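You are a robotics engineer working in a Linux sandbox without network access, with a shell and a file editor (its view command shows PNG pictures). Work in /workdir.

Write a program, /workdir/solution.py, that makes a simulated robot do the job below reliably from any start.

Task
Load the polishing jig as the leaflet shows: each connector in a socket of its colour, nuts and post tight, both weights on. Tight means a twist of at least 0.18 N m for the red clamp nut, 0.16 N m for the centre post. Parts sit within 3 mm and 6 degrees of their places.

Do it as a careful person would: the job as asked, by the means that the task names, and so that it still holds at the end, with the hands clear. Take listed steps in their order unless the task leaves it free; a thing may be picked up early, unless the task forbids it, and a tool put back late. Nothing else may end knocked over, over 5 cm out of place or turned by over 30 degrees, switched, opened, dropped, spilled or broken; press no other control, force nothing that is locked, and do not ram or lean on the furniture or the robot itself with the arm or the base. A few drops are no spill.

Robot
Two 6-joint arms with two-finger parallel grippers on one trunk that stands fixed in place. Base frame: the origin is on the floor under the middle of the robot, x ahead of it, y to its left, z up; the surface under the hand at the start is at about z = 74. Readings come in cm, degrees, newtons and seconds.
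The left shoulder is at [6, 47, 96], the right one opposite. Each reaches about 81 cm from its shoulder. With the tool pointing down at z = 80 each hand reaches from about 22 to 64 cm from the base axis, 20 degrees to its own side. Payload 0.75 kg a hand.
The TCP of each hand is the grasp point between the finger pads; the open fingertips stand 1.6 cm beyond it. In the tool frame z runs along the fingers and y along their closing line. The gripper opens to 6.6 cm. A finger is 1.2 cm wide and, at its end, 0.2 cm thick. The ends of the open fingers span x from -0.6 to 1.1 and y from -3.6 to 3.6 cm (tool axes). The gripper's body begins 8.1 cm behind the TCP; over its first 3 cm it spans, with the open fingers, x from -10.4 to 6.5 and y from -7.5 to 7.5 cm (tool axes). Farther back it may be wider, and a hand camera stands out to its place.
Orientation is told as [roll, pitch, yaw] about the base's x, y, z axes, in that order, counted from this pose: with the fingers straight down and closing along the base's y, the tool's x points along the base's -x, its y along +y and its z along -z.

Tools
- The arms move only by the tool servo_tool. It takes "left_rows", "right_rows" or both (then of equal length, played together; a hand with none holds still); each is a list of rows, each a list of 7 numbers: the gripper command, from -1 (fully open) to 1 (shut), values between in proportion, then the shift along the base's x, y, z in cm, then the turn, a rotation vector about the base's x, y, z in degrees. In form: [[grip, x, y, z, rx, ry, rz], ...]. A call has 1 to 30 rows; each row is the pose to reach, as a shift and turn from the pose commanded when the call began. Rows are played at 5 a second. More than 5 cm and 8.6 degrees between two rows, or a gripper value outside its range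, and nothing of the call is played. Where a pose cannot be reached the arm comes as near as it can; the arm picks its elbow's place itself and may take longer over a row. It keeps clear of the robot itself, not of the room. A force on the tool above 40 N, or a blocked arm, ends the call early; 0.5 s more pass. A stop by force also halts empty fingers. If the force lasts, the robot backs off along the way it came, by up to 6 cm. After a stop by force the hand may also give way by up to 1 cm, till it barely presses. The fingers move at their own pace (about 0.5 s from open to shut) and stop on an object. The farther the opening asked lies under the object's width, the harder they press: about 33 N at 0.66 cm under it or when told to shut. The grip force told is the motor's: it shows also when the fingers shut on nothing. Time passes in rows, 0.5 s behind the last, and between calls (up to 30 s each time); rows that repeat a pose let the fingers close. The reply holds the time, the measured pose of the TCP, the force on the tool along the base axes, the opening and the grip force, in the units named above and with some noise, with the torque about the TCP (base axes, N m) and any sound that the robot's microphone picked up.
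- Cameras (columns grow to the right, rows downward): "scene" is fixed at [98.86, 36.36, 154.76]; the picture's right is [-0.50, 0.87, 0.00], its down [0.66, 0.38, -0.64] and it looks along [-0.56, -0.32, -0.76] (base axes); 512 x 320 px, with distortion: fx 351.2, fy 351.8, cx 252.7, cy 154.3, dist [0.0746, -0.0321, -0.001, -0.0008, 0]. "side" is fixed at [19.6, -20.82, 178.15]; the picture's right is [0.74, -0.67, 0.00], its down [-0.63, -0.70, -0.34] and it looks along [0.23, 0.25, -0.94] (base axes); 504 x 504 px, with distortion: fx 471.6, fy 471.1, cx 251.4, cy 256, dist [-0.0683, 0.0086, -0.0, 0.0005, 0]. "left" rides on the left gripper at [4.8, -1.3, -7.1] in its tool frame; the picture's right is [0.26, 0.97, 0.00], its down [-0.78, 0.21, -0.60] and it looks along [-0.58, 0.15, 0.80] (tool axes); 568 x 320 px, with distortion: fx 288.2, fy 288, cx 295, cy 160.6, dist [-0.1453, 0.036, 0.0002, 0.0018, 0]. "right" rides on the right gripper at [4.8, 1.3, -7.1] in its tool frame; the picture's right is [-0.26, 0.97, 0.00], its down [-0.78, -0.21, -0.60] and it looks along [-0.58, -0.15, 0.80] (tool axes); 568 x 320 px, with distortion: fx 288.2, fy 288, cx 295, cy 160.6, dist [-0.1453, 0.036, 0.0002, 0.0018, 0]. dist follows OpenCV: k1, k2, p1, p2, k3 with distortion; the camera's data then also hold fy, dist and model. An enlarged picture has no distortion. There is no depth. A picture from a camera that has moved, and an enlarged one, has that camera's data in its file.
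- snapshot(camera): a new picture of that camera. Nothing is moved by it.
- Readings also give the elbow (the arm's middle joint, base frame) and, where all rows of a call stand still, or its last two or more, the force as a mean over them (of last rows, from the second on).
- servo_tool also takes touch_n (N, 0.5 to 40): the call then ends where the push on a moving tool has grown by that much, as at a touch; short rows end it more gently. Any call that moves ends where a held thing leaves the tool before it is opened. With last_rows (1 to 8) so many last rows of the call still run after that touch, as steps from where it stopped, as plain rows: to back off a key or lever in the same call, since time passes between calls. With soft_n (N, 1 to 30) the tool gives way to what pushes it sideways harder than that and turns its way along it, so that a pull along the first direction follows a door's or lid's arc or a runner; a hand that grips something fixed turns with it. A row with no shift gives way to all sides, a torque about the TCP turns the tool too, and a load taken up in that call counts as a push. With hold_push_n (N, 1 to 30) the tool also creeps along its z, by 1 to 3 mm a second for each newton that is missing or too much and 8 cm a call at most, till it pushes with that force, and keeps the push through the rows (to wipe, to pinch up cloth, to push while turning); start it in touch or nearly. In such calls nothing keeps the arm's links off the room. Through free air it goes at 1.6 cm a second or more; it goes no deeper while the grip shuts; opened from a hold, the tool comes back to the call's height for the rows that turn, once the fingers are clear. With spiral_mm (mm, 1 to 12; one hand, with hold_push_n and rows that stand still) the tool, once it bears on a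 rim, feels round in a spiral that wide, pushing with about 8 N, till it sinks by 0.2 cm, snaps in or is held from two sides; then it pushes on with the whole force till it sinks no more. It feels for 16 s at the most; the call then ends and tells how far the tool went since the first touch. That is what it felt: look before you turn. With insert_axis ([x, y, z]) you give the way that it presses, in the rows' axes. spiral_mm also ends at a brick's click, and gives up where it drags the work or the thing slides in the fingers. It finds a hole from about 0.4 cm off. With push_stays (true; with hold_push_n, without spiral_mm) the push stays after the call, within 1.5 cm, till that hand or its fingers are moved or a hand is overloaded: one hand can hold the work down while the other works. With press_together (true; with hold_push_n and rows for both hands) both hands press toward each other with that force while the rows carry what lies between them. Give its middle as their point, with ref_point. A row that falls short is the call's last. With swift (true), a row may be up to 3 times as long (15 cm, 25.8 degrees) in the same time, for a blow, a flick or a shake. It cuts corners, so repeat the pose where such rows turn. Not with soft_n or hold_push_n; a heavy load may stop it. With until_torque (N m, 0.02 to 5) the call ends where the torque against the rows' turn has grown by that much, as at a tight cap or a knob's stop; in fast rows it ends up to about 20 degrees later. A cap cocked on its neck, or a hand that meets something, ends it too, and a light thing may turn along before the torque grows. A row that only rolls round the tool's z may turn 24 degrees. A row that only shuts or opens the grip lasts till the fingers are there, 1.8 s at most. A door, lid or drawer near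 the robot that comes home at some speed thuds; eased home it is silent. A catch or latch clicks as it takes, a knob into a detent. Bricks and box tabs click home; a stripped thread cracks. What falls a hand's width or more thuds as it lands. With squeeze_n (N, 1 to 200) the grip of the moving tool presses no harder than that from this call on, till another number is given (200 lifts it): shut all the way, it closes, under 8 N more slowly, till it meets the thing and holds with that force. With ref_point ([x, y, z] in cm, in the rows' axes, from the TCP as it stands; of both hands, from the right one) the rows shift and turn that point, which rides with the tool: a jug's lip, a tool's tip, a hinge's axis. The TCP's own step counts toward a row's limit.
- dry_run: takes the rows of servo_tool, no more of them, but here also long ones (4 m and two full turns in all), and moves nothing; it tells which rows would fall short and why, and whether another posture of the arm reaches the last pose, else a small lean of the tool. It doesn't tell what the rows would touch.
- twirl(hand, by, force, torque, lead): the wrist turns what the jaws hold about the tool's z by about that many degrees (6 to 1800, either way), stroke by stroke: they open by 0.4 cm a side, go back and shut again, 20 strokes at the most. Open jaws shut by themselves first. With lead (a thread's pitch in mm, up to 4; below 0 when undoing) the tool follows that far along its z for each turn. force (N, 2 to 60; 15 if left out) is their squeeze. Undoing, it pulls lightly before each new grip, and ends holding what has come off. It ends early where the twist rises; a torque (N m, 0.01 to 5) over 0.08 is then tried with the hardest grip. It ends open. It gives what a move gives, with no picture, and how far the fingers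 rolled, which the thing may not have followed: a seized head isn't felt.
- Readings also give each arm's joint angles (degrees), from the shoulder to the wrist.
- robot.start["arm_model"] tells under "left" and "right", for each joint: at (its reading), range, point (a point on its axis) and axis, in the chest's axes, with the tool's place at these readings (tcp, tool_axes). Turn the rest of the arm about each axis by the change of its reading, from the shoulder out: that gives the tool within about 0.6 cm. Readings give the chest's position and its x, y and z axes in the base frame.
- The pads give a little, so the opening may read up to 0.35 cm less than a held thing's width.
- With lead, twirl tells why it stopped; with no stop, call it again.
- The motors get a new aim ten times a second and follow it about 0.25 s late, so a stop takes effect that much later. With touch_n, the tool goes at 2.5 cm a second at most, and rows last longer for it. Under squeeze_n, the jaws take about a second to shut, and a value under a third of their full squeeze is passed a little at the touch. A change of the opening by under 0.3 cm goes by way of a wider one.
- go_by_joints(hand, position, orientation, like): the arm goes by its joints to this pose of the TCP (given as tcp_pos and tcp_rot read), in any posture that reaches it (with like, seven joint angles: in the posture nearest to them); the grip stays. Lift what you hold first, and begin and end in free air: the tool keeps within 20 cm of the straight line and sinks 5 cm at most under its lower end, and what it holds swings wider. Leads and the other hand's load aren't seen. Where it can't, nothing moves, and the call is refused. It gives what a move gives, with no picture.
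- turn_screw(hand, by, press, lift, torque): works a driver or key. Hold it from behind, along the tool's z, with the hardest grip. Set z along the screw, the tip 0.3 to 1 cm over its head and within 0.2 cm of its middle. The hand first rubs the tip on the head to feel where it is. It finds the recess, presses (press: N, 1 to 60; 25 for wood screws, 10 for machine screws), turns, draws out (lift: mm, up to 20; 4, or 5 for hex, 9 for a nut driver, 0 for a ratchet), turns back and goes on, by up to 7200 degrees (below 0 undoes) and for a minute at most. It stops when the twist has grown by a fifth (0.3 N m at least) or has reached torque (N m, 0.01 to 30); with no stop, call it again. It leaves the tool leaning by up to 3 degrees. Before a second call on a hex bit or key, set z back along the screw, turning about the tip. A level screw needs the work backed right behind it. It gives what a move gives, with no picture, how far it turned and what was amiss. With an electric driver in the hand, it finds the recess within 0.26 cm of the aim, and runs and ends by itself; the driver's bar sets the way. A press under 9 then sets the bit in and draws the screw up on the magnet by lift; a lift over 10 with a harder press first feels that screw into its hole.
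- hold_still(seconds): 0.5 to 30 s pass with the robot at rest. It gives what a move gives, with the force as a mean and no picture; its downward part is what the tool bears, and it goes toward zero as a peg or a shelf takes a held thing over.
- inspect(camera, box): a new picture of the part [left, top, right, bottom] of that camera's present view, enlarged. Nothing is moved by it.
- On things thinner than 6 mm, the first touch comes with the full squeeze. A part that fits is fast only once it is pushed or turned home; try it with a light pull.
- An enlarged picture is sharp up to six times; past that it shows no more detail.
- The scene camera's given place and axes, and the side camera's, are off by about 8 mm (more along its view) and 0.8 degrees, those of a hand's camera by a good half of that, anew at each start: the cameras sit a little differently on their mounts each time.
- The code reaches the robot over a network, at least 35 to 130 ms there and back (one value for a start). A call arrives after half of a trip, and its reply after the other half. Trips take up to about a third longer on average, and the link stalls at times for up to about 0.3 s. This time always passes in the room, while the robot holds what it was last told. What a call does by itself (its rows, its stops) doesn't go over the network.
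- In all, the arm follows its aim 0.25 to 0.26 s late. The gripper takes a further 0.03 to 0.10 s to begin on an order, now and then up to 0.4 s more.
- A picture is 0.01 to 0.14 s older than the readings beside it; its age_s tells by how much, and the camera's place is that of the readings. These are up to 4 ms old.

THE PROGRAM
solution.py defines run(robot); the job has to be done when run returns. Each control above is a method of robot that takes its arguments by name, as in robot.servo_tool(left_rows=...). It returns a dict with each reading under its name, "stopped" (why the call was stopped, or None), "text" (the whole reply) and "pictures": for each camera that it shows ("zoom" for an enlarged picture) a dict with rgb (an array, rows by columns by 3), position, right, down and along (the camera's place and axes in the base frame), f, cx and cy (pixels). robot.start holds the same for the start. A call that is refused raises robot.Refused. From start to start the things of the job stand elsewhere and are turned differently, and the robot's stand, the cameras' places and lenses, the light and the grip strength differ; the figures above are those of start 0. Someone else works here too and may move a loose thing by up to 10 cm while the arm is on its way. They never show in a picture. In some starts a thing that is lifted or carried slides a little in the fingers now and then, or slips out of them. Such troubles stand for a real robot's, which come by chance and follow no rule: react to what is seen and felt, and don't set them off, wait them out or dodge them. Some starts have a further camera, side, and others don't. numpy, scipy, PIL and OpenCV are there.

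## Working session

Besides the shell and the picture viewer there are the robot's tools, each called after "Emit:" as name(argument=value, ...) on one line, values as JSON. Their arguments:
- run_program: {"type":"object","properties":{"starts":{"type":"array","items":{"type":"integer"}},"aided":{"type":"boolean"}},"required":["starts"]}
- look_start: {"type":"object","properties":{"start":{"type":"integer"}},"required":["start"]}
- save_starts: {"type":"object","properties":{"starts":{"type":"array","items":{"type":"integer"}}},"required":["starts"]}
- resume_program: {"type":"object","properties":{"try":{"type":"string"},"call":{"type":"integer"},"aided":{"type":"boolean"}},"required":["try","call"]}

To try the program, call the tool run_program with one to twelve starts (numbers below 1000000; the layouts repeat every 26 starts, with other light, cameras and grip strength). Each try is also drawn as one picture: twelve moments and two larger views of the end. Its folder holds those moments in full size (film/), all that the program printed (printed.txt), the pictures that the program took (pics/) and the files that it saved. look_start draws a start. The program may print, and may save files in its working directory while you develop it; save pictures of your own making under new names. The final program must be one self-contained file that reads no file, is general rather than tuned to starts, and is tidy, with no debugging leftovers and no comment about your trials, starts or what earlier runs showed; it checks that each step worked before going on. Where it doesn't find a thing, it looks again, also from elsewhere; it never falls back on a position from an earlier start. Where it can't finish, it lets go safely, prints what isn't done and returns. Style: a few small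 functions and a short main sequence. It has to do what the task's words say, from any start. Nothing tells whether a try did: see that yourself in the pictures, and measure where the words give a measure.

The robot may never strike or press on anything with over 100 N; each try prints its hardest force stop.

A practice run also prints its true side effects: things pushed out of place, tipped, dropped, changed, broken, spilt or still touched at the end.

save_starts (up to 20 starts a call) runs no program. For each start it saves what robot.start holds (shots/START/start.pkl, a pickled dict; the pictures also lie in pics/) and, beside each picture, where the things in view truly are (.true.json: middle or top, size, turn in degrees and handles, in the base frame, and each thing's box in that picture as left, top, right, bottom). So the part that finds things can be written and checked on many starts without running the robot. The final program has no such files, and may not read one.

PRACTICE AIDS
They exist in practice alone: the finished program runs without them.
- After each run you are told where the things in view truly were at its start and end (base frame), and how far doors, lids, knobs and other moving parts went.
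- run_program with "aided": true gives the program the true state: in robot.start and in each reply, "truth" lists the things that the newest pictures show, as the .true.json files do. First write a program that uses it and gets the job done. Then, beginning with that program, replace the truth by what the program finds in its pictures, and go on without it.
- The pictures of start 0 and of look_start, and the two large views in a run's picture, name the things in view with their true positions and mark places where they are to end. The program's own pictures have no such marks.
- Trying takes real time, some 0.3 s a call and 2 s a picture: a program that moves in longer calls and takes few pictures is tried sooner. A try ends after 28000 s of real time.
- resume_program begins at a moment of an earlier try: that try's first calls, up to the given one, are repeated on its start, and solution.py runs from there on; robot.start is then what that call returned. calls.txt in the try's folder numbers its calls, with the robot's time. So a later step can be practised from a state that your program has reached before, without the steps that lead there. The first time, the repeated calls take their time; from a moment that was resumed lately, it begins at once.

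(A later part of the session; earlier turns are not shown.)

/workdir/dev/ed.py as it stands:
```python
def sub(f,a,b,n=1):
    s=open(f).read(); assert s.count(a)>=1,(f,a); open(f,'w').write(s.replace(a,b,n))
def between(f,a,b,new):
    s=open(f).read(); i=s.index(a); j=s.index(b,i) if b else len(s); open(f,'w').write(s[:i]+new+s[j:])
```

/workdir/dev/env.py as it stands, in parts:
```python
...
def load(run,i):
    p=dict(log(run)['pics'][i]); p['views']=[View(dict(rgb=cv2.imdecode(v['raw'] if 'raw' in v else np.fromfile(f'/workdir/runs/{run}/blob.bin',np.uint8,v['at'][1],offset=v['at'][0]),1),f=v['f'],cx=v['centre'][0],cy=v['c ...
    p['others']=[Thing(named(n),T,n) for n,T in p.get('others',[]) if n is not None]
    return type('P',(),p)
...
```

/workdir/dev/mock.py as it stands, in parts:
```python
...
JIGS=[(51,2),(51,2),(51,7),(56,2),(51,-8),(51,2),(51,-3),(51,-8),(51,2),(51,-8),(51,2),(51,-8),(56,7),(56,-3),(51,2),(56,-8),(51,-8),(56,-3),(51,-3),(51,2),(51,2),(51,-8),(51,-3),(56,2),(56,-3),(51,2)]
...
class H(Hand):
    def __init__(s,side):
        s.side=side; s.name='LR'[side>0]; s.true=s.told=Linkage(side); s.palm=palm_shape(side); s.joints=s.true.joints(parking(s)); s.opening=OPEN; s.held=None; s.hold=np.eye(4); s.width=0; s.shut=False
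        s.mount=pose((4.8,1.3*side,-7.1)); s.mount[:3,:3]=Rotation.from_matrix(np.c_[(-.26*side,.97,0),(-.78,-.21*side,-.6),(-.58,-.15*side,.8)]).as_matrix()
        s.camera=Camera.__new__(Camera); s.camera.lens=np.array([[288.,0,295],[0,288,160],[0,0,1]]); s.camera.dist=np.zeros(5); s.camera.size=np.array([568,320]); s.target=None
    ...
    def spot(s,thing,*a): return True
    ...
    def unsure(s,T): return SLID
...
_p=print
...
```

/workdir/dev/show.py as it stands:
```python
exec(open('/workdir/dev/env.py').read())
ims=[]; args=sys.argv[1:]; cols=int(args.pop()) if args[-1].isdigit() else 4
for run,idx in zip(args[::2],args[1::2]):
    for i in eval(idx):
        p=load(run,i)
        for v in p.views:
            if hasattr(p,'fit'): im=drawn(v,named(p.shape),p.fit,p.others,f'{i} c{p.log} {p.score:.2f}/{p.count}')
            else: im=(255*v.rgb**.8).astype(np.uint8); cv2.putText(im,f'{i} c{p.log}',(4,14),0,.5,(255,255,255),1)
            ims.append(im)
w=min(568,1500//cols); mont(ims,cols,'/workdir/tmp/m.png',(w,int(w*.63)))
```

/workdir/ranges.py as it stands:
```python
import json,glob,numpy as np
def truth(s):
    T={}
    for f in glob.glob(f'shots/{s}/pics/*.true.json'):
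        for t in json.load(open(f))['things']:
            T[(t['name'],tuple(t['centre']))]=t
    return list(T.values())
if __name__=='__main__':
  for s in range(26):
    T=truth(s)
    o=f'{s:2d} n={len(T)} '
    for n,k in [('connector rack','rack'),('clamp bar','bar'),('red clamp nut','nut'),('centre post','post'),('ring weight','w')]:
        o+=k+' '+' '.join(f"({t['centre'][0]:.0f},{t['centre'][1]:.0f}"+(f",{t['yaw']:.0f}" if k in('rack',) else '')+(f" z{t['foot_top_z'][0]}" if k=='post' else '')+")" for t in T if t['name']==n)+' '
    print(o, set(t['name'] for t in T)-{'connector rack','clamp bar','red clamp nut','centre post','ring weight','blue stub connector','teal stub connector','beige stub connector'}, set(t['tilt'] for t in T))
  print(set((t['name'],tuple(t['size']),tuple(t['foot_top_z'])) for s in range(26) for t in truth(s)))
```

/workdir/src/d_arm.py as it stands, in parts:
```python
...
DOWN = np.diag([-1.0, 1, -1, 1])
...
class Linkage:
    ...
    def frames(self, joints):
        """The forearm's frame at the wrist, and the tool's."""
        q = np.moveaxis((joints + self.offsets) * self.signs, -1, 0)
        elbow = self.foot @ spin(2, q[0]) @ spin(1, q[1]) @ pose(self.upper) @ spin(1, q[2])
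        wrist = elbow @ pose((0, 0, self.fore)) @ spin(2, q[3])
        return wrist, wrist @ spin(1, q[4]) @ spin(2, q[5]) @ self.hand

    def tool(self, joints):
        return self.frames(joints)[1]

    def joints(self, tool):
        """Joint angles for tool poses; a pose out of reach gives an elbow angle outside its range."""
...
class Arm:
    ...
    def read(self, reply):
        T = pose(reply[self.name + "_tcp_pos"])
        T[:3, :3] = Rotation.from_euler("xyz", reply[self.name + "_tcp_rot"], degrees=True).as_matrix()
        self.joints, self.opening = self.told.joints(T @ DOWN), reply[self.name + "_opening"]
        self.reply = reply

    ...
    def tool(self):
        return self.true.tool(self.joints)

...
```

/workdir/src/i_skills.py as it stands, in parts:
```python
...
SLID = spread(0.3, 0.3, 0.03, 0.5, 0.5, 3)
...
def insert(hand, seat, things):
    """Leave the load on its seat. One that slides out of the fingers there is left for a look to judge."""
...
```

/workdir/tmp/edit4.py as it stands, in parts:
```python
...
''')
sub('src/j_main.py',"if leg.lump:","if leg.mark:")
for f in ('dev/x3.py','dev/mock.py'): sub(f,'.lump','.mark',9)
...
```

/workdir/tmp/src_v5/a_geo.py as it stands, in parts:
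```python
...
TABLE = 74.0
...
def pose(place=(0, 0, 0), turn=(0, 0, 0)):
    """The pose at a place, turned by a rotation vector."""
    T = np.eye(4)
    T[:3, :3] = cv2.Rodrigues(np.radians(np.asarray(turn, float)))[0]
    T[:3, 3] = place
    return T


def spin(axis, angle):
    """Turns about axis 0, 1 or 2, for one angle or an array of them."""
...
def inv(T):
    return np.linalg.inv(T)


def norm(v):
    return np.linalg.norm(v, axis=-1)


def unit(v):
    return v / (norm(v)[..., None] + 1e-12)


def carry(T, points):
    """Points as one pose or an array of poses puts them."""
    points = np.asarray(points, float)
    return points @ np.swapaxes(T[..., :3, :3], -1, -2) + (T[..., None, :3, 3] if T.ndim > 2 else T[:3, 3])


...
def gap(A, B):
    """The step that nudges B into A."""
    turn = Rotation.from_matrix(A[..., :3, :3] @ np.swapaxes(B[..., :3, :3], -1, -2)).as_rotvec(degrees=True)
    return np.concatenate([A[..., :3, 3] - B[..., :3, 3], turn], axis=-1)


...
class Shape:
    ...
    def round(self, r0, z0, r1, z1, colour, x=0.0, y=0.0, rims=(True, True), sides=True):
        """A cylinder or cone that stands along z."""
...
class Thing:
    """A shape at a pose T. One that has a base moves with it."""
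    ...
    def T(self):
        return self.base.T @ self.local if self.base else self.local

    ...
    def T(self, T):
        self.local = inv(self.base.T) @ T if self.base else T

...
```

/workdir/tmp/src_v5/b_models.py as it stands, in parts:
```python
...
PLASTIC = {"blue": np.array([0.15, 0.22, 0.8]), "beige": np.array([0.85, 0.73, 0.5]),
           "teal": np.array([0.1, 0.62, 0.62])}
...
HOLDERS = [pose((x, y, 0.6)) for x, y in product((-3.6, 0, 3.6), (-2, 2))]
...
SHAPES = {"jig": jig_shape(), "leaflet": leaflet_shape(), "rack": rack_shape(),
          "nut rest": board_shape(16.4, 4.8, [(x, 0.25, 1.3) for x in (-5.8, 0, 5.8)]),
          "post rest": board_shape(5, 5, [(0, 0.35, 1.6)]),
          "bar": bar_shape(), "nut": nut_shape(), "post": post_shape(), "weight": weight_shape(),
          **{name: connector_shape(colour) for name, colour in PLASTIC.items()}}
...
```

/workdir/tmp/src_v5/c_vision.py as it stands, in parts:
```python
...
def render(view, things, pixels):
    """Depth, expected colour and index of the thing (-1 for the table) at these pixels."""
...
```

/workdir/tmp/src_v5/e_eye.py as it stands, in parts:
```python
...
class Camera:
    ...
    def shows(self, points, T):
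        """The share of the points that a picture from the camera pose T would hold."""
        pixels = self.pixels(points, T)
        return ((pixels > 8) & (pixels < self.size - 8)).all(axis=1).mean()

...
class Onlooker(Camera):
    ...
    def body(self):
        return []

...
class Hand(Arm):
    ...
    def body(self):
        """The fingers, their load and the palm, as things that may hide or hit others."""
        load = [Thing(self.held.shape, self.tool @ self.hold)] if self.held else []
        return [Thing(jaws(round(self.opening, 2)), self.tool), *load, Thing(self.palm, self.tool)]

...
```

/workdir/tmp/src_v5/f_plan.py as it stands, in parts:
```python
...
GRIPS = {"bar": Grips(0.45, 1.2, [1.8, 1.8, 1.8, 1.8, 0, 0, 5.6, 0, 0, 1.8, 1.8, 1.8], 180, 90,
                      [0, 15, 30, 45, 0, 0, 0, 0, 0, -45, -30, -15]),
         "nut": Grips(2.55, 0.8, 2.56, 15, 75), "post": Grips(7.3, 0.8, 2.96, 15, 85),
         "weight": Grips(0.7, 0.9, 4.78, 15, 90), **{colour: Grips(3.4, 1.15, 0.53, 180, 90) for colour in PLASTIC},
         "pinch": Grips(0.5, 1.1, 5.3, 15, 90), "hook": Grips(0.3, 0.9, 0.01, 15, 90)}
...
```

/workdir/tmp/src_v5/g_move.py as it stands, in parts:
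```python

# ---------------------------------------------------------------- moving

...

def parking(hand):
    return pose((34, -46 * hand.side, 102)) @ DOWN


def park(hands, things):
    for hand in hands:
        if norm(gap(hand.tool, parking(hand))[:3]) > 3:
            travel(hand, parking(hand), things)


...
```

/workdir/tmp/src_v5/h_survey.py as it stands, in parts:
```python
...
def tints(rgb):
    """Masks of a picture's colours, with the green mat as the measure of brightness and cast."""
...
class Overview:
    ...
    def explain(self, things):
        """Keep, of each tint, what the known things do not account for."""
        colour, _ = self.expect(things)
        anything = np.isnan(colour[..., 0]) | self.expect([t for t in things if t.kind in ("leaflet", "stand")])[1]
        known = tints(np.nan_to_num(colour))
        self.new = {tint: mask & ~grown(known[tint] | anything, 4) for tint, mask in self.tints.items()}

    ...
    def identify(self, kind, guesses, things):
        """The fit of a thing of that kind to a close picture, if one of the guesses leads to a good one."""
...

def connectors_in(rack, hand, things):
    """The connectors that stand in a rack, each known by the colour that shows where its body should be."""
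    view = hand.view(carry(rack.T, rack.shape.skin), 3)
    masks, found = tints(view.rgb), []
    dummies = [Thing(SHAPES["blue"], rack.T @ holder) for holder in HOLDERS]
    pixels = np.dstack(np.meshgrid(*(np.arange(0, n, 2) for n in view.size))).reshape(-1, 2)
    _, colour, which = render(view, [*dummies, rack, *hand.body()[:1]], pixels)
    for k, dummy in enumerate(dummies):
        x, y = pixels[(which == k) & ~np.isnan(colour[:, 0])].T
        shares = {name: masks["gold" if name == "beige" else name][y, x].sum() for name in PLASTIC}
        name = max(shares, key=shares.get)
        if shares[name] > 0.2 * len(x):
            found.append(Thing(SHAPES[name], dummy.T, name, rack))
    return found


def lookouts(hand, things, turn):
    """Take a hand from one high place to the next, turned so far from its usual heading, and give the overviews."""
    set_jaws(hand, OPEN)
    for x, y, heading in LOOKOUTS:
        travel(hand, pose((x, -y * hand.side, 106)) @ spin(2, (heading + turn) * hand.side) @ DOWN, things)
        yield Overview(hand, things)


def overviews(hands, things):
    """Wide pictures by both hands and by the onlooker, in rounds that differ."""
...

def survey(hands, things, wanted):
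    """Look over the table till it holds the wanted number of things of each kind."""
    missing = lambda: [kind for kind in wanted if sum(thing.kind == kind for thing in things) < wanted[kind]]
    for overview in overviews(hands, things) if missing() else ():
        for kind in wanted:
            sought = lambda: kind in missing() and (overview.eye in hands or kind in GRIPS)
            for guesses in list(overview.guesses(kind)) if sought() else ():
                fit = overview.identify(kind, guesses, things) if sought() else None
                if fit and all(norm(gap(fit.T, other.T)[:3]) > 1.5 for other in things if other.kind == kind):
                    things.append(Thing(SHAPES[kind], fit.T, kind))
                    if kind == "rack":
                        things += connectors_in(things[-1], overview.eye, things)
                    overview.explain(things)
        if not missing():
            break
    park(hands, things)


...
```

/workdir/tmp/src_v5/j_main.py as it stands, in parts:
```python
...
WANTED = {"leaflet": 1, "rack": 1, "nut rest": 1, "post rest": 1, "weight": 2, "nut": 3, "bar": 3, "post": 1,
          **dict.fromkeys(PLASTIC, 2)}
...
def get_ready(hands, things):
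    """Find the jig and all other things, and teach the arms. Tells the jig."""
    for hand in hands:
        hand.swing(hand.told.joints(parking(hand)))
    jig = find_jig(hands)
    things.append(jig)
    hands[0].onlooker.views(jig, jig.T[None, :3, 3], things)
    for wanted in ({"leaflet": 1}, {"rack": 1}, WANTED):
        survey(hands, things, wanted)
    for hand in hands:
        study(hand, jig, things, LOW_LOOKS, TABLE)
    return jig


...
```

```bash
cd /workdir && awk '/== a teal/{p++} p==2' runs/029_start10/trace.txt | sed 's/  */ /g; s/\[ /[/g' | cut -c1-120 | head -70 | grep -v "jig\*"
```

```text
== a teal connector c481 tNone
 < clearing_leg c481 None
 < next_leg c481 cpu 60
> pick c481 left teal az180 sl30 [46.57 27.07 74.69] tilt 0
 #239 c485 rack* 0.94/419 [-0.17 0.04 -0. 0.05 -0.03 0.85]
 #240 c486 teal* 0.82/193 [0. -0.04 -0.01 -0.59 0.11 -0.66]
 #241 c488 teal* 0.94/200 [0.01 -0.04 -0.01 -0.24 -0. 0.66]
 #242 c493 teal* 0.83/172 [-0.06 -0.02 0.04 0.02 1.48 -1.02]
> insert c493 a teal connector az-110
 #245 c499 teal* 0.86/158 [0.04 0.04 0.03 0.46 -1.55 0.15]
 #247 c500 teal** 0.81/319 [-0.03 0.01 0.04 -0.28 -0.55 -0.18]
 < peck c506 [0.07 -0.06 -0. -0.07 0.04 0.01]
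 #248 c507 teal* 0.85/124 [-0.04 0.03 0. 0.4 0.25 0.28]
 #250 c508 teal** 0.75/259 [0.07 -0.03 0. -0.4 -0.92 -0.41]
 < miss_of c508 [0.1 1.08]
 #251 c510 teal* 0.88/164 [-0.04 0.01 0.01 0.04 0.31 0.11]
 #253 c511 teal** 0.82/320 [0.01 -0.01 -0. -0.11 -0.02 -0.26]
 < peck c520 [0.05 -0.04 0.01 -0.09 -0.04 -0.12]
 #254 c521 teal* 0.83/138 [-0.04 0.04 0. 0.73 0.46 0.82]
 #256 c522 teal** 0.73/273 [0.08 -0.02 -0.03 0.04 -0.69 0.16]
 < miss_of c522 [0.1 1.1]
 #257 c524 teal* 0.90/174 [-0.07 0.01 0.01 -0.13 1.14 0.1 ]
 #259 c525 teal** 0.84/337 [0.03 -0.01 -0.04 0.03 0.59 -0.36]
 < peck c532 [0.05 -0.06 -0.09 -0.07 -0.11 -0.03]
 #260 c533 teal* 0.87/119 [-0.01 0.01 -0.01 0.38 0.19 -0.58]
 #262 c534 teal** 0.76/258 [-0.01 0.01 0. 0.13 0.02 0.28]
 < miss_of c534 [0.06 1.01]
 #263 c536 teal* 0.83/155 [0.13 -0.1 0.01 -1.98 -2.2 -1.11]
 #265 c537 teal** 0.80/320 [0.02 -0.01 0.03 -0.39 -0.88 -0.29]
 < peck c540 [0.14 -0.13 0.84 -0.16 -0.28 0.1 ]
 #266 c541 teal* 0.83/161 [-0.04 0.02 0.02 0.17 0.05 0.15]
 #268 c542 teal** 0.78/320 [0.07 -0.03 -0.01 -0.25 -0.49 -0.24]
 < miss_of c542 [0.17 1.92]
 #269 c544 teal* 0.91/172 [-0.09 0.04 0.01 0.44 0.9 0.6 ]
 #271 c545 teal** 0.88/336 [0.05 -0.01 -0.07 0.25 0.85 0.6 ]
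 < peck c553 [-0.05 0.06 -0.03 0.53 -0.12 0.2 ]
 #272 c554 teal* 0.86/116 [-0.04 0.02 0. 0.46 0.39 -0.78]
 #274 c555 teal** 0.73/260 [0.06 -0.02 -0. -0.26 -0.83 -0.07]
 < miss_of c555 [0.02 1.07]
 #275 c557 teal* 0.91/172 [-0.04 0.01 0.03 -0.15 -0.11 0.27]
 #277 c558 teal** 0.83/332 [-0.02 0.01 0.03 -0.14 -0.36 -0.01]
 < peck c567 [0.04 -0.13 0.01 0.22 -0.04 -0.3 ]
 #278 c568 teal* 0.85/130 [-0.04 0.04 0.01 0.85 0.66 0.33]
 #280 c569 teal** 0.75/258 [0.06 -0.01 -0.05 0.21 0.32 -0.02]
 < miss_of c569 [0.14 1.06]
 #281 c571 teal* 0.88/160 [-0.01 -0.01 0.03 -0.41 -0.46 -0.45]
 #283 c572 teal** 0.81/317 [-0.04 0.01 0.03 -0.17 -0.2 -0.19]
 < peck c580 [0.08 -0.01 0.03 0.01 -0.17 0.25]
 #284 c581 teal* 0.87/131 [-0.01 0.01 -0. 0.2 0.17 0.2 ]
 #286 c582 teal** 0.75/257 [0.04 -0.01 -0.08 0.49 1.29 0.11]
 < miss_of c582 [0.04 1.03]
 #287 c584 teal* 0.81/160 [0.01 -0.01 0.03 -0.32 -0.72 -0.43]
 #289 c585 teal** 0.82/324 [-0.02 0.01 -0.02 0.25 0.62 0.4 ]
```

```bash
cd /workdir && python3 - <<'EOF'
import cv2,numpy as np
I=[cv2.resize(cv2.imread(f'shots/{s}/pics/000_side.png'),(330,330)) for s in (2,4,5,6,11,13,14,15,19,20,23,24)]
cv2.imwrite('tmp/m.png',np.vstack([np.hstack(I[k:k+4]) for k in (0,4,8)]))
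EOF
cat > tmp/t24.py <<'EOF'
exec(open('/workdir/dev/mock.py').read().split("if __name__")[0])
def skel(h,T):
    q=h.true.joints(T); L=h.true; s=q*L.signs
    el=L.foot@spin(2,s[0])@spin(1,s[1])@pose(L.upper); wr,tool=L.frames(q)
    P=[L.foot[:3,3],el[:3,3],wr[:3,3],tool[:3,3]]
    return np.concatenate([np.linspace(a,b,8) for a,b in zip(P,P[1:])])
C={'now':lambda h:pose((34,-46*h.side,102))@DOWN}
for a in (-30,-55,25): C[a]=lambda h,a=a:h.true.foot@spin(2,a*h.side)@inv(h.true.foot)@pose((34,-46*h.side,102))@DOWN
C['far']=lambda h:pose((52,-50*h.side,100))@DOWN
hands=[H(-1),H(1)]
for k,f in C.items(): _p(k,hands[1].true.joints(f(hands[1])),f(hands[1])[:3,3])
for s in range(26):
    cam=np.array(pickle.load(open(f'shots/{s}/start.pkl','rb'))['pictures']['scene']['position']); J=np.array([*JIGS[s],78]); h=hands[int(cam[1]<0)]
    _p(s,cam.round(),h.name,[int(norm(np.cross(skel(h,f(h))-J,unit(cam-J))).min()) for f in C.values()])
EOF
python3 tmp/t24.py
```

```text
now [  2.05 -14.29 113.05   0.    81.23   2.05] [ 34. -46. 102.]
-30 [-27.95 -14.29 113.05   0.    81.23   2.05] [ 30.75 -60.13 102.  ]
-55 [-52.95 -14.29 113.05   0.    81.23   2.05] [ 22.88 -69.36 102.  ]
25 [ 27.05 -14.29 113.05   0.    81.23   2.05] [ 30.95 -34.26 102.  ]
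far [-3.73 20.68 73.14  0.   86.19 -3.73] [ 52. -50. 100.]
0 [ 99.  36. 155.] L [45, 59, 65, 39, 38]
1 [  9. -72. 148.] R [1, 5, 8, 1, 2]
2 [111.  32. 152.] L [45, 58, 62, 39, 39]
3 [ 35. -78. 151.] R [9, 14, 23, 15, 3]
4 [  -1. -108.  151.] R [2, 6, 1, 6, 11]
5 [ 23. -65. 153.] R [6, 15, 21, 4, 9]
6 [ 12. -70. 155.] R [3, 9, 14, 1, 5]
7 [ -5.  59. 185.] L [21, 24, 24, 13, 24]
8 [ 93. -61. 141.] R [40, 51, 62, 37, 27]
9 [ 10. -82. 140.] R [3, 4, 2, 4, 7]
10 [109. -58. 174.] R [45, 57, 66, 40, 35]
11 [ 30.  64. 137.] L [1, 9, 16, 7, 2]
12 [ 20.  83. 138.] L [2, 0, 6, 10, 7]
13 [  -3. -107.  187.] R [1, 8, 14, 6, 3]
14 [ 81. -29. 164.] R [45, 58, 66, 39, 38]
15 [ 22.  31. 166.] L [31, 39, 39, 21, 34]
16 [ 71.  59. 136.] L [31, 38, 49, 31, 15]
17 [ 14.  95. 162.] L [1, 7, 14, 8, 1]
18 [ 19. -64. 147.] R [2, 10, 15, 3, 5]
19 [ 18. -81. 138.] R [2, 1, 5, 5, 5]
20 [ 26. -74. 142.] R [1, 6, 13, 7, 0]
21 [ 18.  84. 168.] L [6, 14, 20, 4, 9]
22 [ 72. -75. 141.] R [28, 35, 45, 28, 12]
23 [ 30. -44. 159.] R [20, 31, 35, 13, 23]
24 [  7. -94. 163.] R [1, 5, 11, 7, 0]
25 [ 15. -98. 162.] R [0, 5, 12, 6, 1]
```

View /workdir/tmp/m.png

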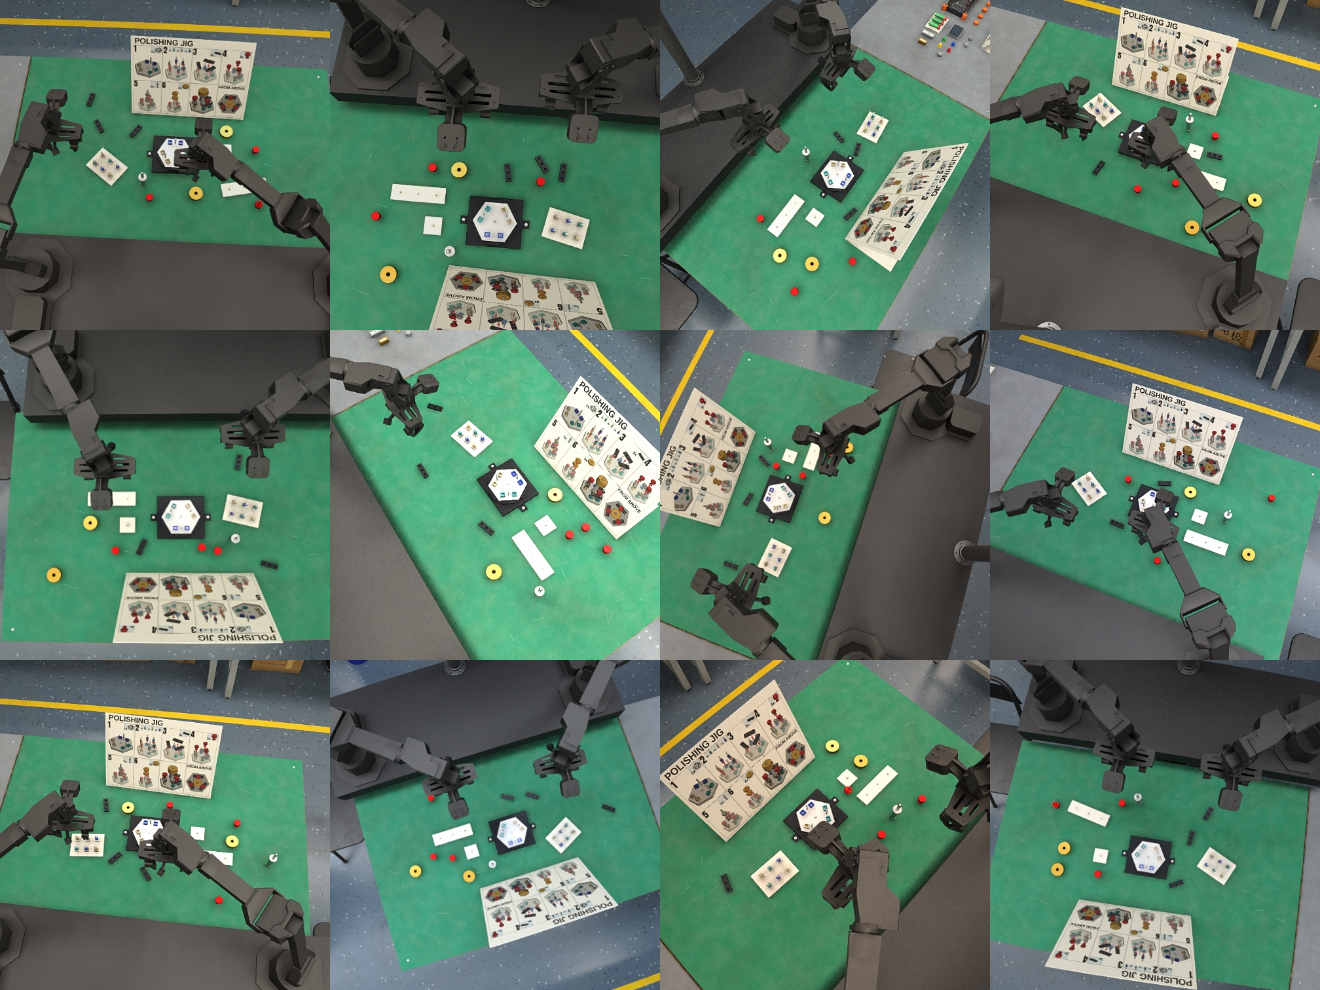

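```bash
cd /workdir && awk '/== a beige/{p++} p==1' runs/029_start12/trace.txt | sed 's/  */ /g; s/\[ /[/g' | cut -c1-120 | head -24; echo; awk '/== the nut at the blue/{p++} p==1' runs/029_start12/trace.txt | sed 's/  */ /g; s/\[ /[/g' | cut -c1-140 | head -40;  awk '/== the centre/{p++} p==1' runs/029_start12/trace.txt | sed 's/  */ /g; s/\[ /[/g' | cut -c1-140 | head -40
```

```text
== a beige connector c221 tNone
 < clearing_leg c221 None
 < next_leg c221 cpu 45
> pick c221 left beige az165 sl20 [49.65 28.2 75.4 ] tilt 0
 #133 c224 beige* 0.68/243 [0.32 0.92 0.02 0.47 0.07 -1.25]
 < clearing_leg c224 None
 < next_leg c224 cpu 47
> pick c224 left beige az165 sl20 [49.96 29.12 75.43] tilt 1
 #134 c227 beige* 0.66/252 [0.01 0.15 0.02 0.17 0.07 -1.36]
 #135 c229 beige* 0.64/242 [0.02 0.09 -0.02 -0.43 -0.08 -1.43]
 < clearing_leg c233 None
 < next_leg c233 cpu 50
> pick c233 left beige az165 sl20 [49.99 29.36 75.43] tilt 0
 #136 c235 beige* 0.83/230 [0.11 -0.64 -0.3 7.52 2.26 4.82]
 < clearing_leg c235 None
 < next_leg c235 cpu 52
> pick c235 left beige az165 sl20 [50.1 28.72 75.13] tilt 8
 #137 c238 beige* 0.91/232 [0. -0.05 0.02 0.47 -0.01 0.06]
 #138 c240 beige* 0.86/228 [-0. 0. -0.01 -0.36 -0.09 -0.33]
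 #139 c245 beige* 0.85/186 [0. -0.02 0. -0.41 -0.3 -0.84]
> insert c245 a beige connector az-103
 #140 c248 jig* 0.95/734 [-0.01 -0.02 0.01 0.04 -0.01 0.06]
 #141 c250 jig* 0.97/502 [0.02 0.02 0. -0.04 -0.02 -0.03]
 #142 c251 beige* 0.88/138 [0.15 0.04 -0.25 -0.44 1.37 -1.65]

== the nut at the blue connectors c574 tNone
 < clearing_leg c574 None
 < next_leg c574 cpu 77
> pick c574 left nut az240 sl35 [41.71 10.6 73.98] tilt 0
 #268 c577 nut* 0.94/291 [0.08 -0.02 -0.01 0.06 -0.06 -0. ]
 #269 c579 nut* 0.02/288 [-0.01 0.02 -0. -0.04 -0.01 -0. ]
Trouble with the nut at the blue connectors: the part is not where it was.
> recover c579 
> survey c584 ['nut']
 #270 overview left [25.02 19.98 105.88]
 #271 c588 nut* 0.20/292 [0.12 0.02 -0.08 0.04 -0.03 -0.01]
 #272 c588 nut* 0.22/238 [-0.36 0.65 -0.13 0. -0.01 0. ]
 #273 c588 nut* 0.81/273 [0.26 0.72 -0.25 -0.05 0.08 -7.66]
 #274 c588 nut* 0.21/274 [0.37 0.1 -0.04 -0.01 -0. 6.99]
 #275 c588 nut* 0.22/261 [-0.13 0.67 -0.17 0.01 0.02 4.24]
 #276 c588 nut* 0.17/268 [-0.07 -0.56 -0.03 0. -0. -3.39]
 #277 c588 nut* 0.21/240 [-0.25 0.61 -0.01 -0.02 -0. 6.95]
 #278 c588 nut* 0.14/284 [0.08 -0.34 -0.03 -0. -0. 8.96]
THINGS blue[59.4, 8.4, 76.2]/0 beige[52.0, 8.9, 76.2]/0 teal[55.3, 2.2, 76.2]/0 blue[59.3, 4.6, 76.2]/0 teal[52.0, 4.2, 76.2]/0 nut[68.7, 13
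 < clearing_leg c589 ('nut', array([36.5 , 18. , 74.77]), True)
> haul c589 left nut az315 sl5 [46.39 14.06 74.83] 2.2
 #279 c592 nut* 0.84/193 [0.09 -0.02 -0.04 0.24 -0.44 0.55]
 #280 c594 nut* 0.86/225 [-0.02 0.02 -0.02 -0.25 0.47 -0.51]
> recover c603 
> survey c610 ['nut']
 #281 overview left [24.92 20.11 105.87]
 #282 c614 nut* 0.15/274 [0.05 0.11 0.03 -0. 0. -0. ]
 #283 c614 nut* 0.19/192 [0.03 -0.1 -0.04 0. 0.01 -0. ]
 #284 c614 nut* 0.19/265 [0.33 0.77 -0.04 0.01 0.01 -1.29]
 #285 c614 nut* 0.23/264 [0.16 0.27 -0.06 0. 0. 5.42]
 #286 c614 nut* 0.17/268 [-0.13 -0.04 0.06 0. 0. 13.99]
 #287 c614 nut* 0.80/230 [1.08 -0.1 -0.1 0.08 -0. -22.48]
 #288 c614 nut* 0.18/249 [0.11 -0.17 -0.07 -0. -0.02 7.11]
 #289 c614 nut* 0.12/230 [-0.04 -0.01 -0. 0. -0. -6.28]
THINGS blue[59.4, 8.4, 76.2]/0 beige[52.0, 8.9, 76.2]/0 teal[55.3, 2.2, 76.2]/0 blue[59.3, 4.6, 76.2]/0 teal[52.0, 4.2, 76.2]/0 nut[68.7, 13
 < clearing_leg c615 None
 < next_leg c615 cpu 88
> pick c615 left nut az0 sl40 [35.97 19.34 74.76] tilt 75
 #290 c619 nut* 0.91/256 [0.04 -0.02 -0.08 0.9 0.06 -0.25]
 #291 c621 nut* 0.90/251 [0.01 0.04 0.01 0.08 0.01 0.08]
== the centre post c1172 tNone
 < clearing_leg c1172 None
 < next_leg c1172 cpu 114
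> pick c1173 right post az240 sl30 [68.09 -28.45 74. ] tilt 0
 #400 c1176 post* 0.88/311 [-0.02 0.19 -0.01 0.12 -0.09 -0. ]
 #401 c1178 post* 0.85/314 [0.02 -0.11 0.03 -0.02 -0.07 -0. ]
 #402 c1183 post* 0.80/303 [-0.07 -0.05 0.03 -0.21 0.02 0.06]
> set_down c1183 [35. -13.5 74. ] tilt 0
 #403 c1186 post* 0.80/302 [0.01 -0.04 -0. -0.25 0.03 0.05]
 #404 c1196 post* 0.87/313 [0.02 -0.07 -0.01 0.36 -0.45 0.08]
 < clearing_leg c1196 None
 < next_leg c1196 cpu 115
> pick c1198 left post az60 sl30 [34.94 -13.67 74. ] tilt 0
 #405 c1201 post* 0.86/347 [0.16 -0.14 -0. 0.09 -0.17 0.02]
 #406 c1203 post* 0.88/356 [-0.01 0. -0. 0.02 0.05 -0. ]
Trouble with the centre post: it slipped out.
> recover c1207 
> survey c1212 ['post']
 #407 overview left [25.01 20.14 105.87]
 #408 overview left [39.94 10.07 105.84]
 #409 overview left [30.04 44.94 106.1 ]
 #410 overview left [44.99 25.13 105.8 ]
 #411 overview left [25.07 54.93 106.08]
 #412 overview left [40.1 30.04 105.85]
 #413 overview left [25.02 4.95 105.83]
 #414 c1232 post* 0.66/416 [0.14 -0.09 -0.06 0.15 -0.1 -0. ]
 #415 c1233 post* 0.19/429 [0.84 0.47 0.05 -0.01 -0.01 8.05]
 #416 c1233 post* 0.20/395 [-1. -0.4 -0.04 0.01 0.01 8.17]
 #417 c1234 post* 0.71/414 [-0.51 -0.71 -0.06 0.08 -0.02 0.01]
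THINGS blue[59.4, 8.3, 76.2]/0 beige[52.1, 8.9, 76.2]/0 teal[55.2, 2.3, 76.2]/0 blue[59.3, 4.5, 76.2]/0 teal[51.9, 4.2, 76.2]/0 nut[53.7, 9.
 < clearing_leg c1235 None
 < next_leg c1235 cpu 124
> pick c1235 left post az165 sl35 [35.28 -13.5 74. ] tilt 0
 #418 c1239 post* 0.86/320 [0.07 -0.11 -0.03 -0.22 -0.22 -0.02]
 #419 c1241 post* 0.87/336 [0.03 0.01 0.02 0.01 0.11 -0. ]
 #420 c1246 post* 0.81/319 [-0.02 0.06 0.04 -0.02 0.08 -0.11]
> insert c1246 the centre post az-72
 #421 c1248 jig* 0.92/349 [-0. 0.01 -0.03 -0.04 0.06 -0.17]
 #422 c1250 jig* 0.98/89 [-0.01 0. -0.07 0.08 0.03 0.02]
 #423 c1251 post* 0.82/316 [-0.04 0.04 -0.01 0.27 0.29 -0.01]
```

```bash
cd /workdir && awk '/> survey/{p++} p==2||p==3' runs/029_start12/trace.txt | sed 's/  */ /g; s/\[ /[/g' | cut -c1-110 | grep -v "nut\*\|bar\*\|weight\*\|post" | head -40; ls runs/029_start12/pics | head -60 | tr '\n' ' '
```

```text
> survey c46 ['rack']
 #22 overview left [24.97 20.14 105.89]
 #23 c50 rack* 0.72/739 [0.18 0.09 0.07 -0. 0.14 -0.1 ]
 #24 overview left [25.07 20.2 105.84]
 #46 overview left [39.94 10.04 105.94]
 #49 c64 beige* 0.77/190 [0.13 0.43 -0.18 4.3 -1.11 -34.5 ]
 #50 c64 beige* 0.90/185 [0.07 0.36 -0.48 0.24 -0.08 9.56]
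 #51 c64 beige* 0.89/189 [0.01 0.26 -0.26 1.12 -0.15 -34.8 ]
 #52 c64 beige* 0.73/188 [0.02 0.27 -0.37 0.15 -0. -6.54]
 #53 c64 beige* 0.37/278 [0.06 -0.37 -0.01 0.02 0. 6.98]
 #54 c64 beige* 0.59/158 [-0.02 -0.15 -0.09 -14.36 -8.47 9.33]
 #55 c64 beige* 0.33/252 [-0.06 -0.12 0.05 0.06 0.06 2.93]
 #56 c64 beige* 0.33/247 [0.15 0.44 -0. 0.02 0.02 5.83]
 #57 overview left [30.07 45.08 106.08]
 #58 c68 nut rest* 0.84/325 [0.31 -0.64 -0.27 -0.2 0.1 -0.06]
 #72 overview left [44.77 25.06 105.93]
 #73 overview left [25.08 55.06 106.19]
 #74 overview left [40.01 30.01 105.94]
 #75 overview left [24.97 5.01 105.82]
 #76 overview right [25. -20.06 105.95]
 #77 overview right [40.02 -10.11 105.89]
 #79 c94 jig* 0.93/1047 [0.02 -0.02 0. 0.03 -0.05 -0.01]
 #80 c96 jig* 0.89/1054 [0.01 0.04 0.01 0.05 0.01 0.02]
 #81 c98 jig* 0.96/1070 [0.02 0.01 0.01 0.02 -0.02 0.01]
 #82 c101 jig* 0.96/1074 [-0.03 0.02 0.01 0. 0.04 -0.03]
 #83 c103 jig* 0.96/1048 [0.01 0.01 0.01 -0.07 0.08 -0.05]
 #84 c105 jig* 0.88/976 [-0.04 0.07 0.01 0.01 -0.13 0.08]
 #85 c109 jig* 0.93/1045 [0.03 0.01 -0.01 0.05 0.01 0.03]
 #86 c111 jig* 0.91/786 [-0. 0.03 0.01 0.02 -0.04 0.07]
 #87 c113 jig* 0.92/1045 [-0.05 -0.04 -0.09 -0.03 0.03 0.03]
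 #88 c115 jig* 0.94/1056 [-0.06 -0.01 0.02 0.08 0.04 -0.04]
 #89 c117 jig* 0.90/895 [0.01 0. -0.03 -0.03 0.02 0.02]
 #90 c119 jig* 0.87/994 [-0.04 0.06 -0.06 0.03 0.08 0.12]
CHECKPOINT survey 121
THINGS stand[5.0, 0.0, 74.0]/0 jig[55.5, 6.5, 76.2]/0 leaflet[73.7, 3.5, 74.4]/0 rack[48.8, 24.6, 74.1]/0 blue
== a blue connector c121 t223.6
 < clearing_leg c121 None
 < next_leg c121 cpu 38
> pick c121 left blue az270 sl45 [46.87 24.07 74.67] tilt 0
 #91 c125 rack* 0.81/591 [0.08 0.02 -0.07 0.05 -0.1 0.08]
000_left.json 000_left.png 000_right.json 000_right.png 000_scene.json 000_scene.png 000_side.json 000_side.png 006_zoom.json 006_zoom.png 007_zoom.json 007_zoom.png 008_zoom.json 008_zoom.png 009_zoom.json 009_zoom.png 011_zoom.json 011_zoom.png 014_zoom.json 014_zoom.png 016_zoom.json 016_zoom.png 019_zoom.json 019_zoom.png 021_zoom.json 021_zoom.png 028_zoom.json 028_zoom.png 029_zoom.json 029_zoom.png 030_zoom.json 030_zoom.png 031_zoom.json 031_zoom.png 033_zoom.json 033_zoom.png 036_zoom.json 036_zoom.png 040_zoom.json 040_zoom.png 043_zoom.json 043_zoom.png 047_zoom.json 047_zoom.png 051_zoom.json 051_zoom.png 054_zoom.json 054_zoom.png 055_zoom.json 055_zoom.png 060_zoom.json 060_zoom.png 061_zoom.json 061_zoom.png 062_zoom.json 062_zoom.png 068_zoom.json 068_zoom.png 069_zoom.json 069_zoom.png 
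```

View /workdir/runs/029_start12/pics/051_zoom.png

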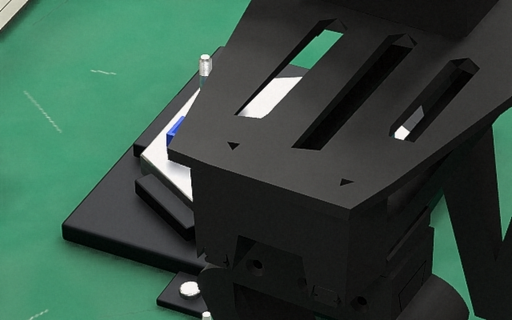

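```bash
cd /workdir && grep -h "^THINGS" -m1 runs/02[89]_*/trace.txt | tr ']' '\n' | grep -c "blue\|teal\|beige"; for d in runs/02[89]_*; do echo -n "$d "; grep -c "^    #[0-9]* c[0-9]\{1,2\} \(blue\|teal\|beige\)" $d/trace.txt; done
```

```text
120
runs/028_start0 0
runs/028_start1 0
runs/028_start11 0
runs/028_start14 0
runs/028_start17 0
runs/028_start2 0
runs/028_start23 0
runs/028_start25 0
runs/028_start3 0
runs/028_start5 0
runs/028_start7 0
runs/028_start9 0
runs/029_start10 0
runs/029_start12 8
runs/029_start13 0
runs/029_start15 0
runs/029_start16 0
runs/029_start4 0
runs/029_start6 0
runs/029_start8 0
```

View /workdir/runs/029_start12/pics/062_zoom.png

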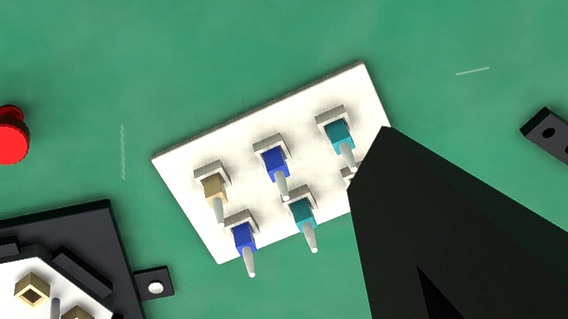

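```bash
cd /workdir && sed -n 44,58p runs/029_start12/calls.txt | cut -c1-150; python3 dev/show.py 029_start12 '[22,23]' 2
```

```text
44 71.6 s inspect
45 71.8 s inspect
46 75.6 s servo_tool
47 76.5 s servo_tool
48 80.1 s servo_tool
49 80.2 s inspect
50 80.4 s inspect
51 80.6 s inspect
52 84.3 s servo_tool
53 85.3 s servo_tool
54 88.9 s servo_tool
55 89.0 s inspect
56 89.1 s inspect
57 89.4 s inspect
58 91.8 s inspect
```

```bash
cd /workdir && python3 - <<'EOF'
import sys; sys.path.insert(0,'dev')
from ed import *
f='src/h_survey.py'
between(f,"def connectors_in","def lookouts",'''def connectors_in(rack, hand, things):
    """The connectors newly seen in a rack, each known by the colour that shows where its body should be."""
    points, found = carry(rack.T, rack.shape.skin), []
    in_view = hand.camera.shows(points, hand.tool @ hand.mount) > 0.8
    if not (in_view and hand.spot(rack, hand.unsure(rack.T) + SLID, things)):
        return found
    view = hand.view(points, 3)
    masks, dummies = tints(view.rgb), [Thing(SHAPES["blue"], rack.T @ holder) for holder in HOLDERS]
    pixels = np.dstack(np.meshgrid(*(np.arange(0, n, 2) for n in view.size))).reshape(-1, 2)
    _, colour, which = render(view, [*dummies, rack, *hand.body()[:1]], pixels)
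    for k, dummy in enumerate(dummies):
        x, y = pixels[(which == k) & ~np.isnan(colour[:, 0])].T
        shares = {name: masks["gold" if name == "beige" else name][y, x].sum() for name in PLASTIC}
        name = max(shares, key=shares.get)
        if shares[name] > 0.2 * len(x) + 5 and is_new(name, dummy.T, things):
            found.append(Thing(SHAPES[name], dummy.T, name, rack))
    return found


def is_new(kind, T, things):
    return all(norm(gap(T, thing.T)[:3]) > 1.5 for thing in things if thing.kind == kind)


''')
between(f,"def survey(","# -------",'''def gather(overview, kind, count, things):
    """Add the things of a kind that an overview shows, up to a count in all."""
    for guesses in list(overview.guesses(kind)):
        if sum(thing.kind == kind for thing in things) < count:
            fit = overview.identify(kind, guesses, things)
            if fit and is_new(kind, fit.T, things):
                things.append(Thing(SHAPES[kind], fit.T, kind))
                overview.explain(things)


def survey(hands, things, wanted):
    """Look over the table till it holds the wanted number of things of each kind."""
    missing = lambda: {kind for kind in wanted if sum(thing.kind == kind for thing in things) < wanted[kind]}
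    for overview in overviews(hands, things) if missing() else ():
        for kind in wanted:
            if kind in missing() and (overview.eye in hands or kind in GRIPS):
                gather(overview, kind, wanted[kind], things)
            if kind == "rack" and overview.eye in hands and missing() & set(PLASTIC):
                for rack in [thing for thing in things if thing.kind == kind]:
                    things += connectors_in(rack, overview.eye, things)
                overview.explain(things)
        if not missing():
            break
    park(hands, things)


''')
sub('src/j_main.py','for wanted in ({"leaflet": 1}, {"rack": 1}, WANTED):','for wanted in ({"leaflet": 1}, {"rack": 1, **dict.fromkeys(PLASTIC, 2)}, WANTED):')
f='src/g_move.py'
between(f,"def parking","def park(",'''def parking(hand):
    """A high pose at the arm's own side, swung outward as far as it takes to leave the onlooker's view free."""
    wrists, tools = hand.told.frames(np.array([(waist, -14, 113, 0, 81, 0) for waist in (0, -30, -55)]))
    aside = norm(np.cross(wrists[:, :3, 3] - MIDDLE, unit(hand.onlooker.T[:3, 3] - MIDDLE)))
    return tools[np.minimum(aside, 15).argmax()]


''')
sub(f,"FINE = ","MIDDLE = np.array([53, 0, TABLE])\nFINE = ")
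sub('dev/mock.py',"s.side=side; s.name","s.onlooker=Thing(None,pose((99,36,155))); s.side=side; s.name")
EOF
sed -n '/^def survey/,/^# ---/p' src/h_survey.py | head -5
```

```text
def survey(hands, things, wanted):
    """Look over the table till it holds the wanted number of things of each kind."""
    missing = lambda: {kind for kind in wanted if sum(thing.kind == kind for thing in things) < wanted[kind]}
    for overview in overviews(hands, things) if missing() else ():
        for kind in wanted:
```

```bash
cd /workdir && python3 - <<'EOF'
import sys; sys.path.insert(0,'dev')
from ed import *
sub('src/j_main.py','''    for wanted in ({"leaflet": 1}, {"rack": 1, **dict.fromkeys(PLASTIC, 2)}, WANTED):
        survey(hands, things, wanted)
''','''    take_stock(hands, things, WANTED)
''')
sub('src/j_main.py','''        survey(hands, things, wanted)
''','''        take_stock(hands, things, wanted)
''')
sub('src/h_survey.py','''            break
    park(hands, things)
''','''            break
    park(hands, things)


def take_stock(hands, things, wanted):
    """Find the wanted things: first the leaflet and the rack, whose colours could be taken for those of loose parts."""
    for kinds in (["leaflet"], ["rack"], wanted):
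        survey(hands, things, {kind: wanted[kind] for kind in kinds})
''')
EOF
./mk.sh dev/x2.py dev/x3.py; sed -n '/^def recover/,/^def carry_out/p' src/j_main.py;  OMP_NUM_THREADS=1 python3 dev/mock.py '[18]'
```

```text
def recover(hands, part, things):
    """Clear off, forget where a part was, along with its rack if it stood in one, and look for it anew."""
    clear_off(hands, things)
    wanted = {kind: count if kind in GRIPS else sum(thing.kind == kind for thing in things)
              for kind, count in WANTED.items()}
    if part:
        gone = part.base if part.base and part.base.kind == "rack" else part
        things[:] = [thing for thing in things if gone not in (thing, thing.base)]
    with suppress(Trouble):
        take_stock(hands, things, wanted)


def carry_out(hands, leg, seat, things):
18 (51, -3) bl:L10/0+0> bl:R35/2+1 bl:L35/1+2 be:L25/0+2 be:L20/0+2 te:L25/0+2 te:L35/1+5 ba:R35/2+3 ba:R20/2+1 ba:L30/1+5 nu:R35/1+1 ~R105 nu:R25/0+1 ~L120 nu:R15/0+1 ~R135 po:R25/0+1 ~R120 we:R25/0+1 we:R35/2+2 cpu 63
```

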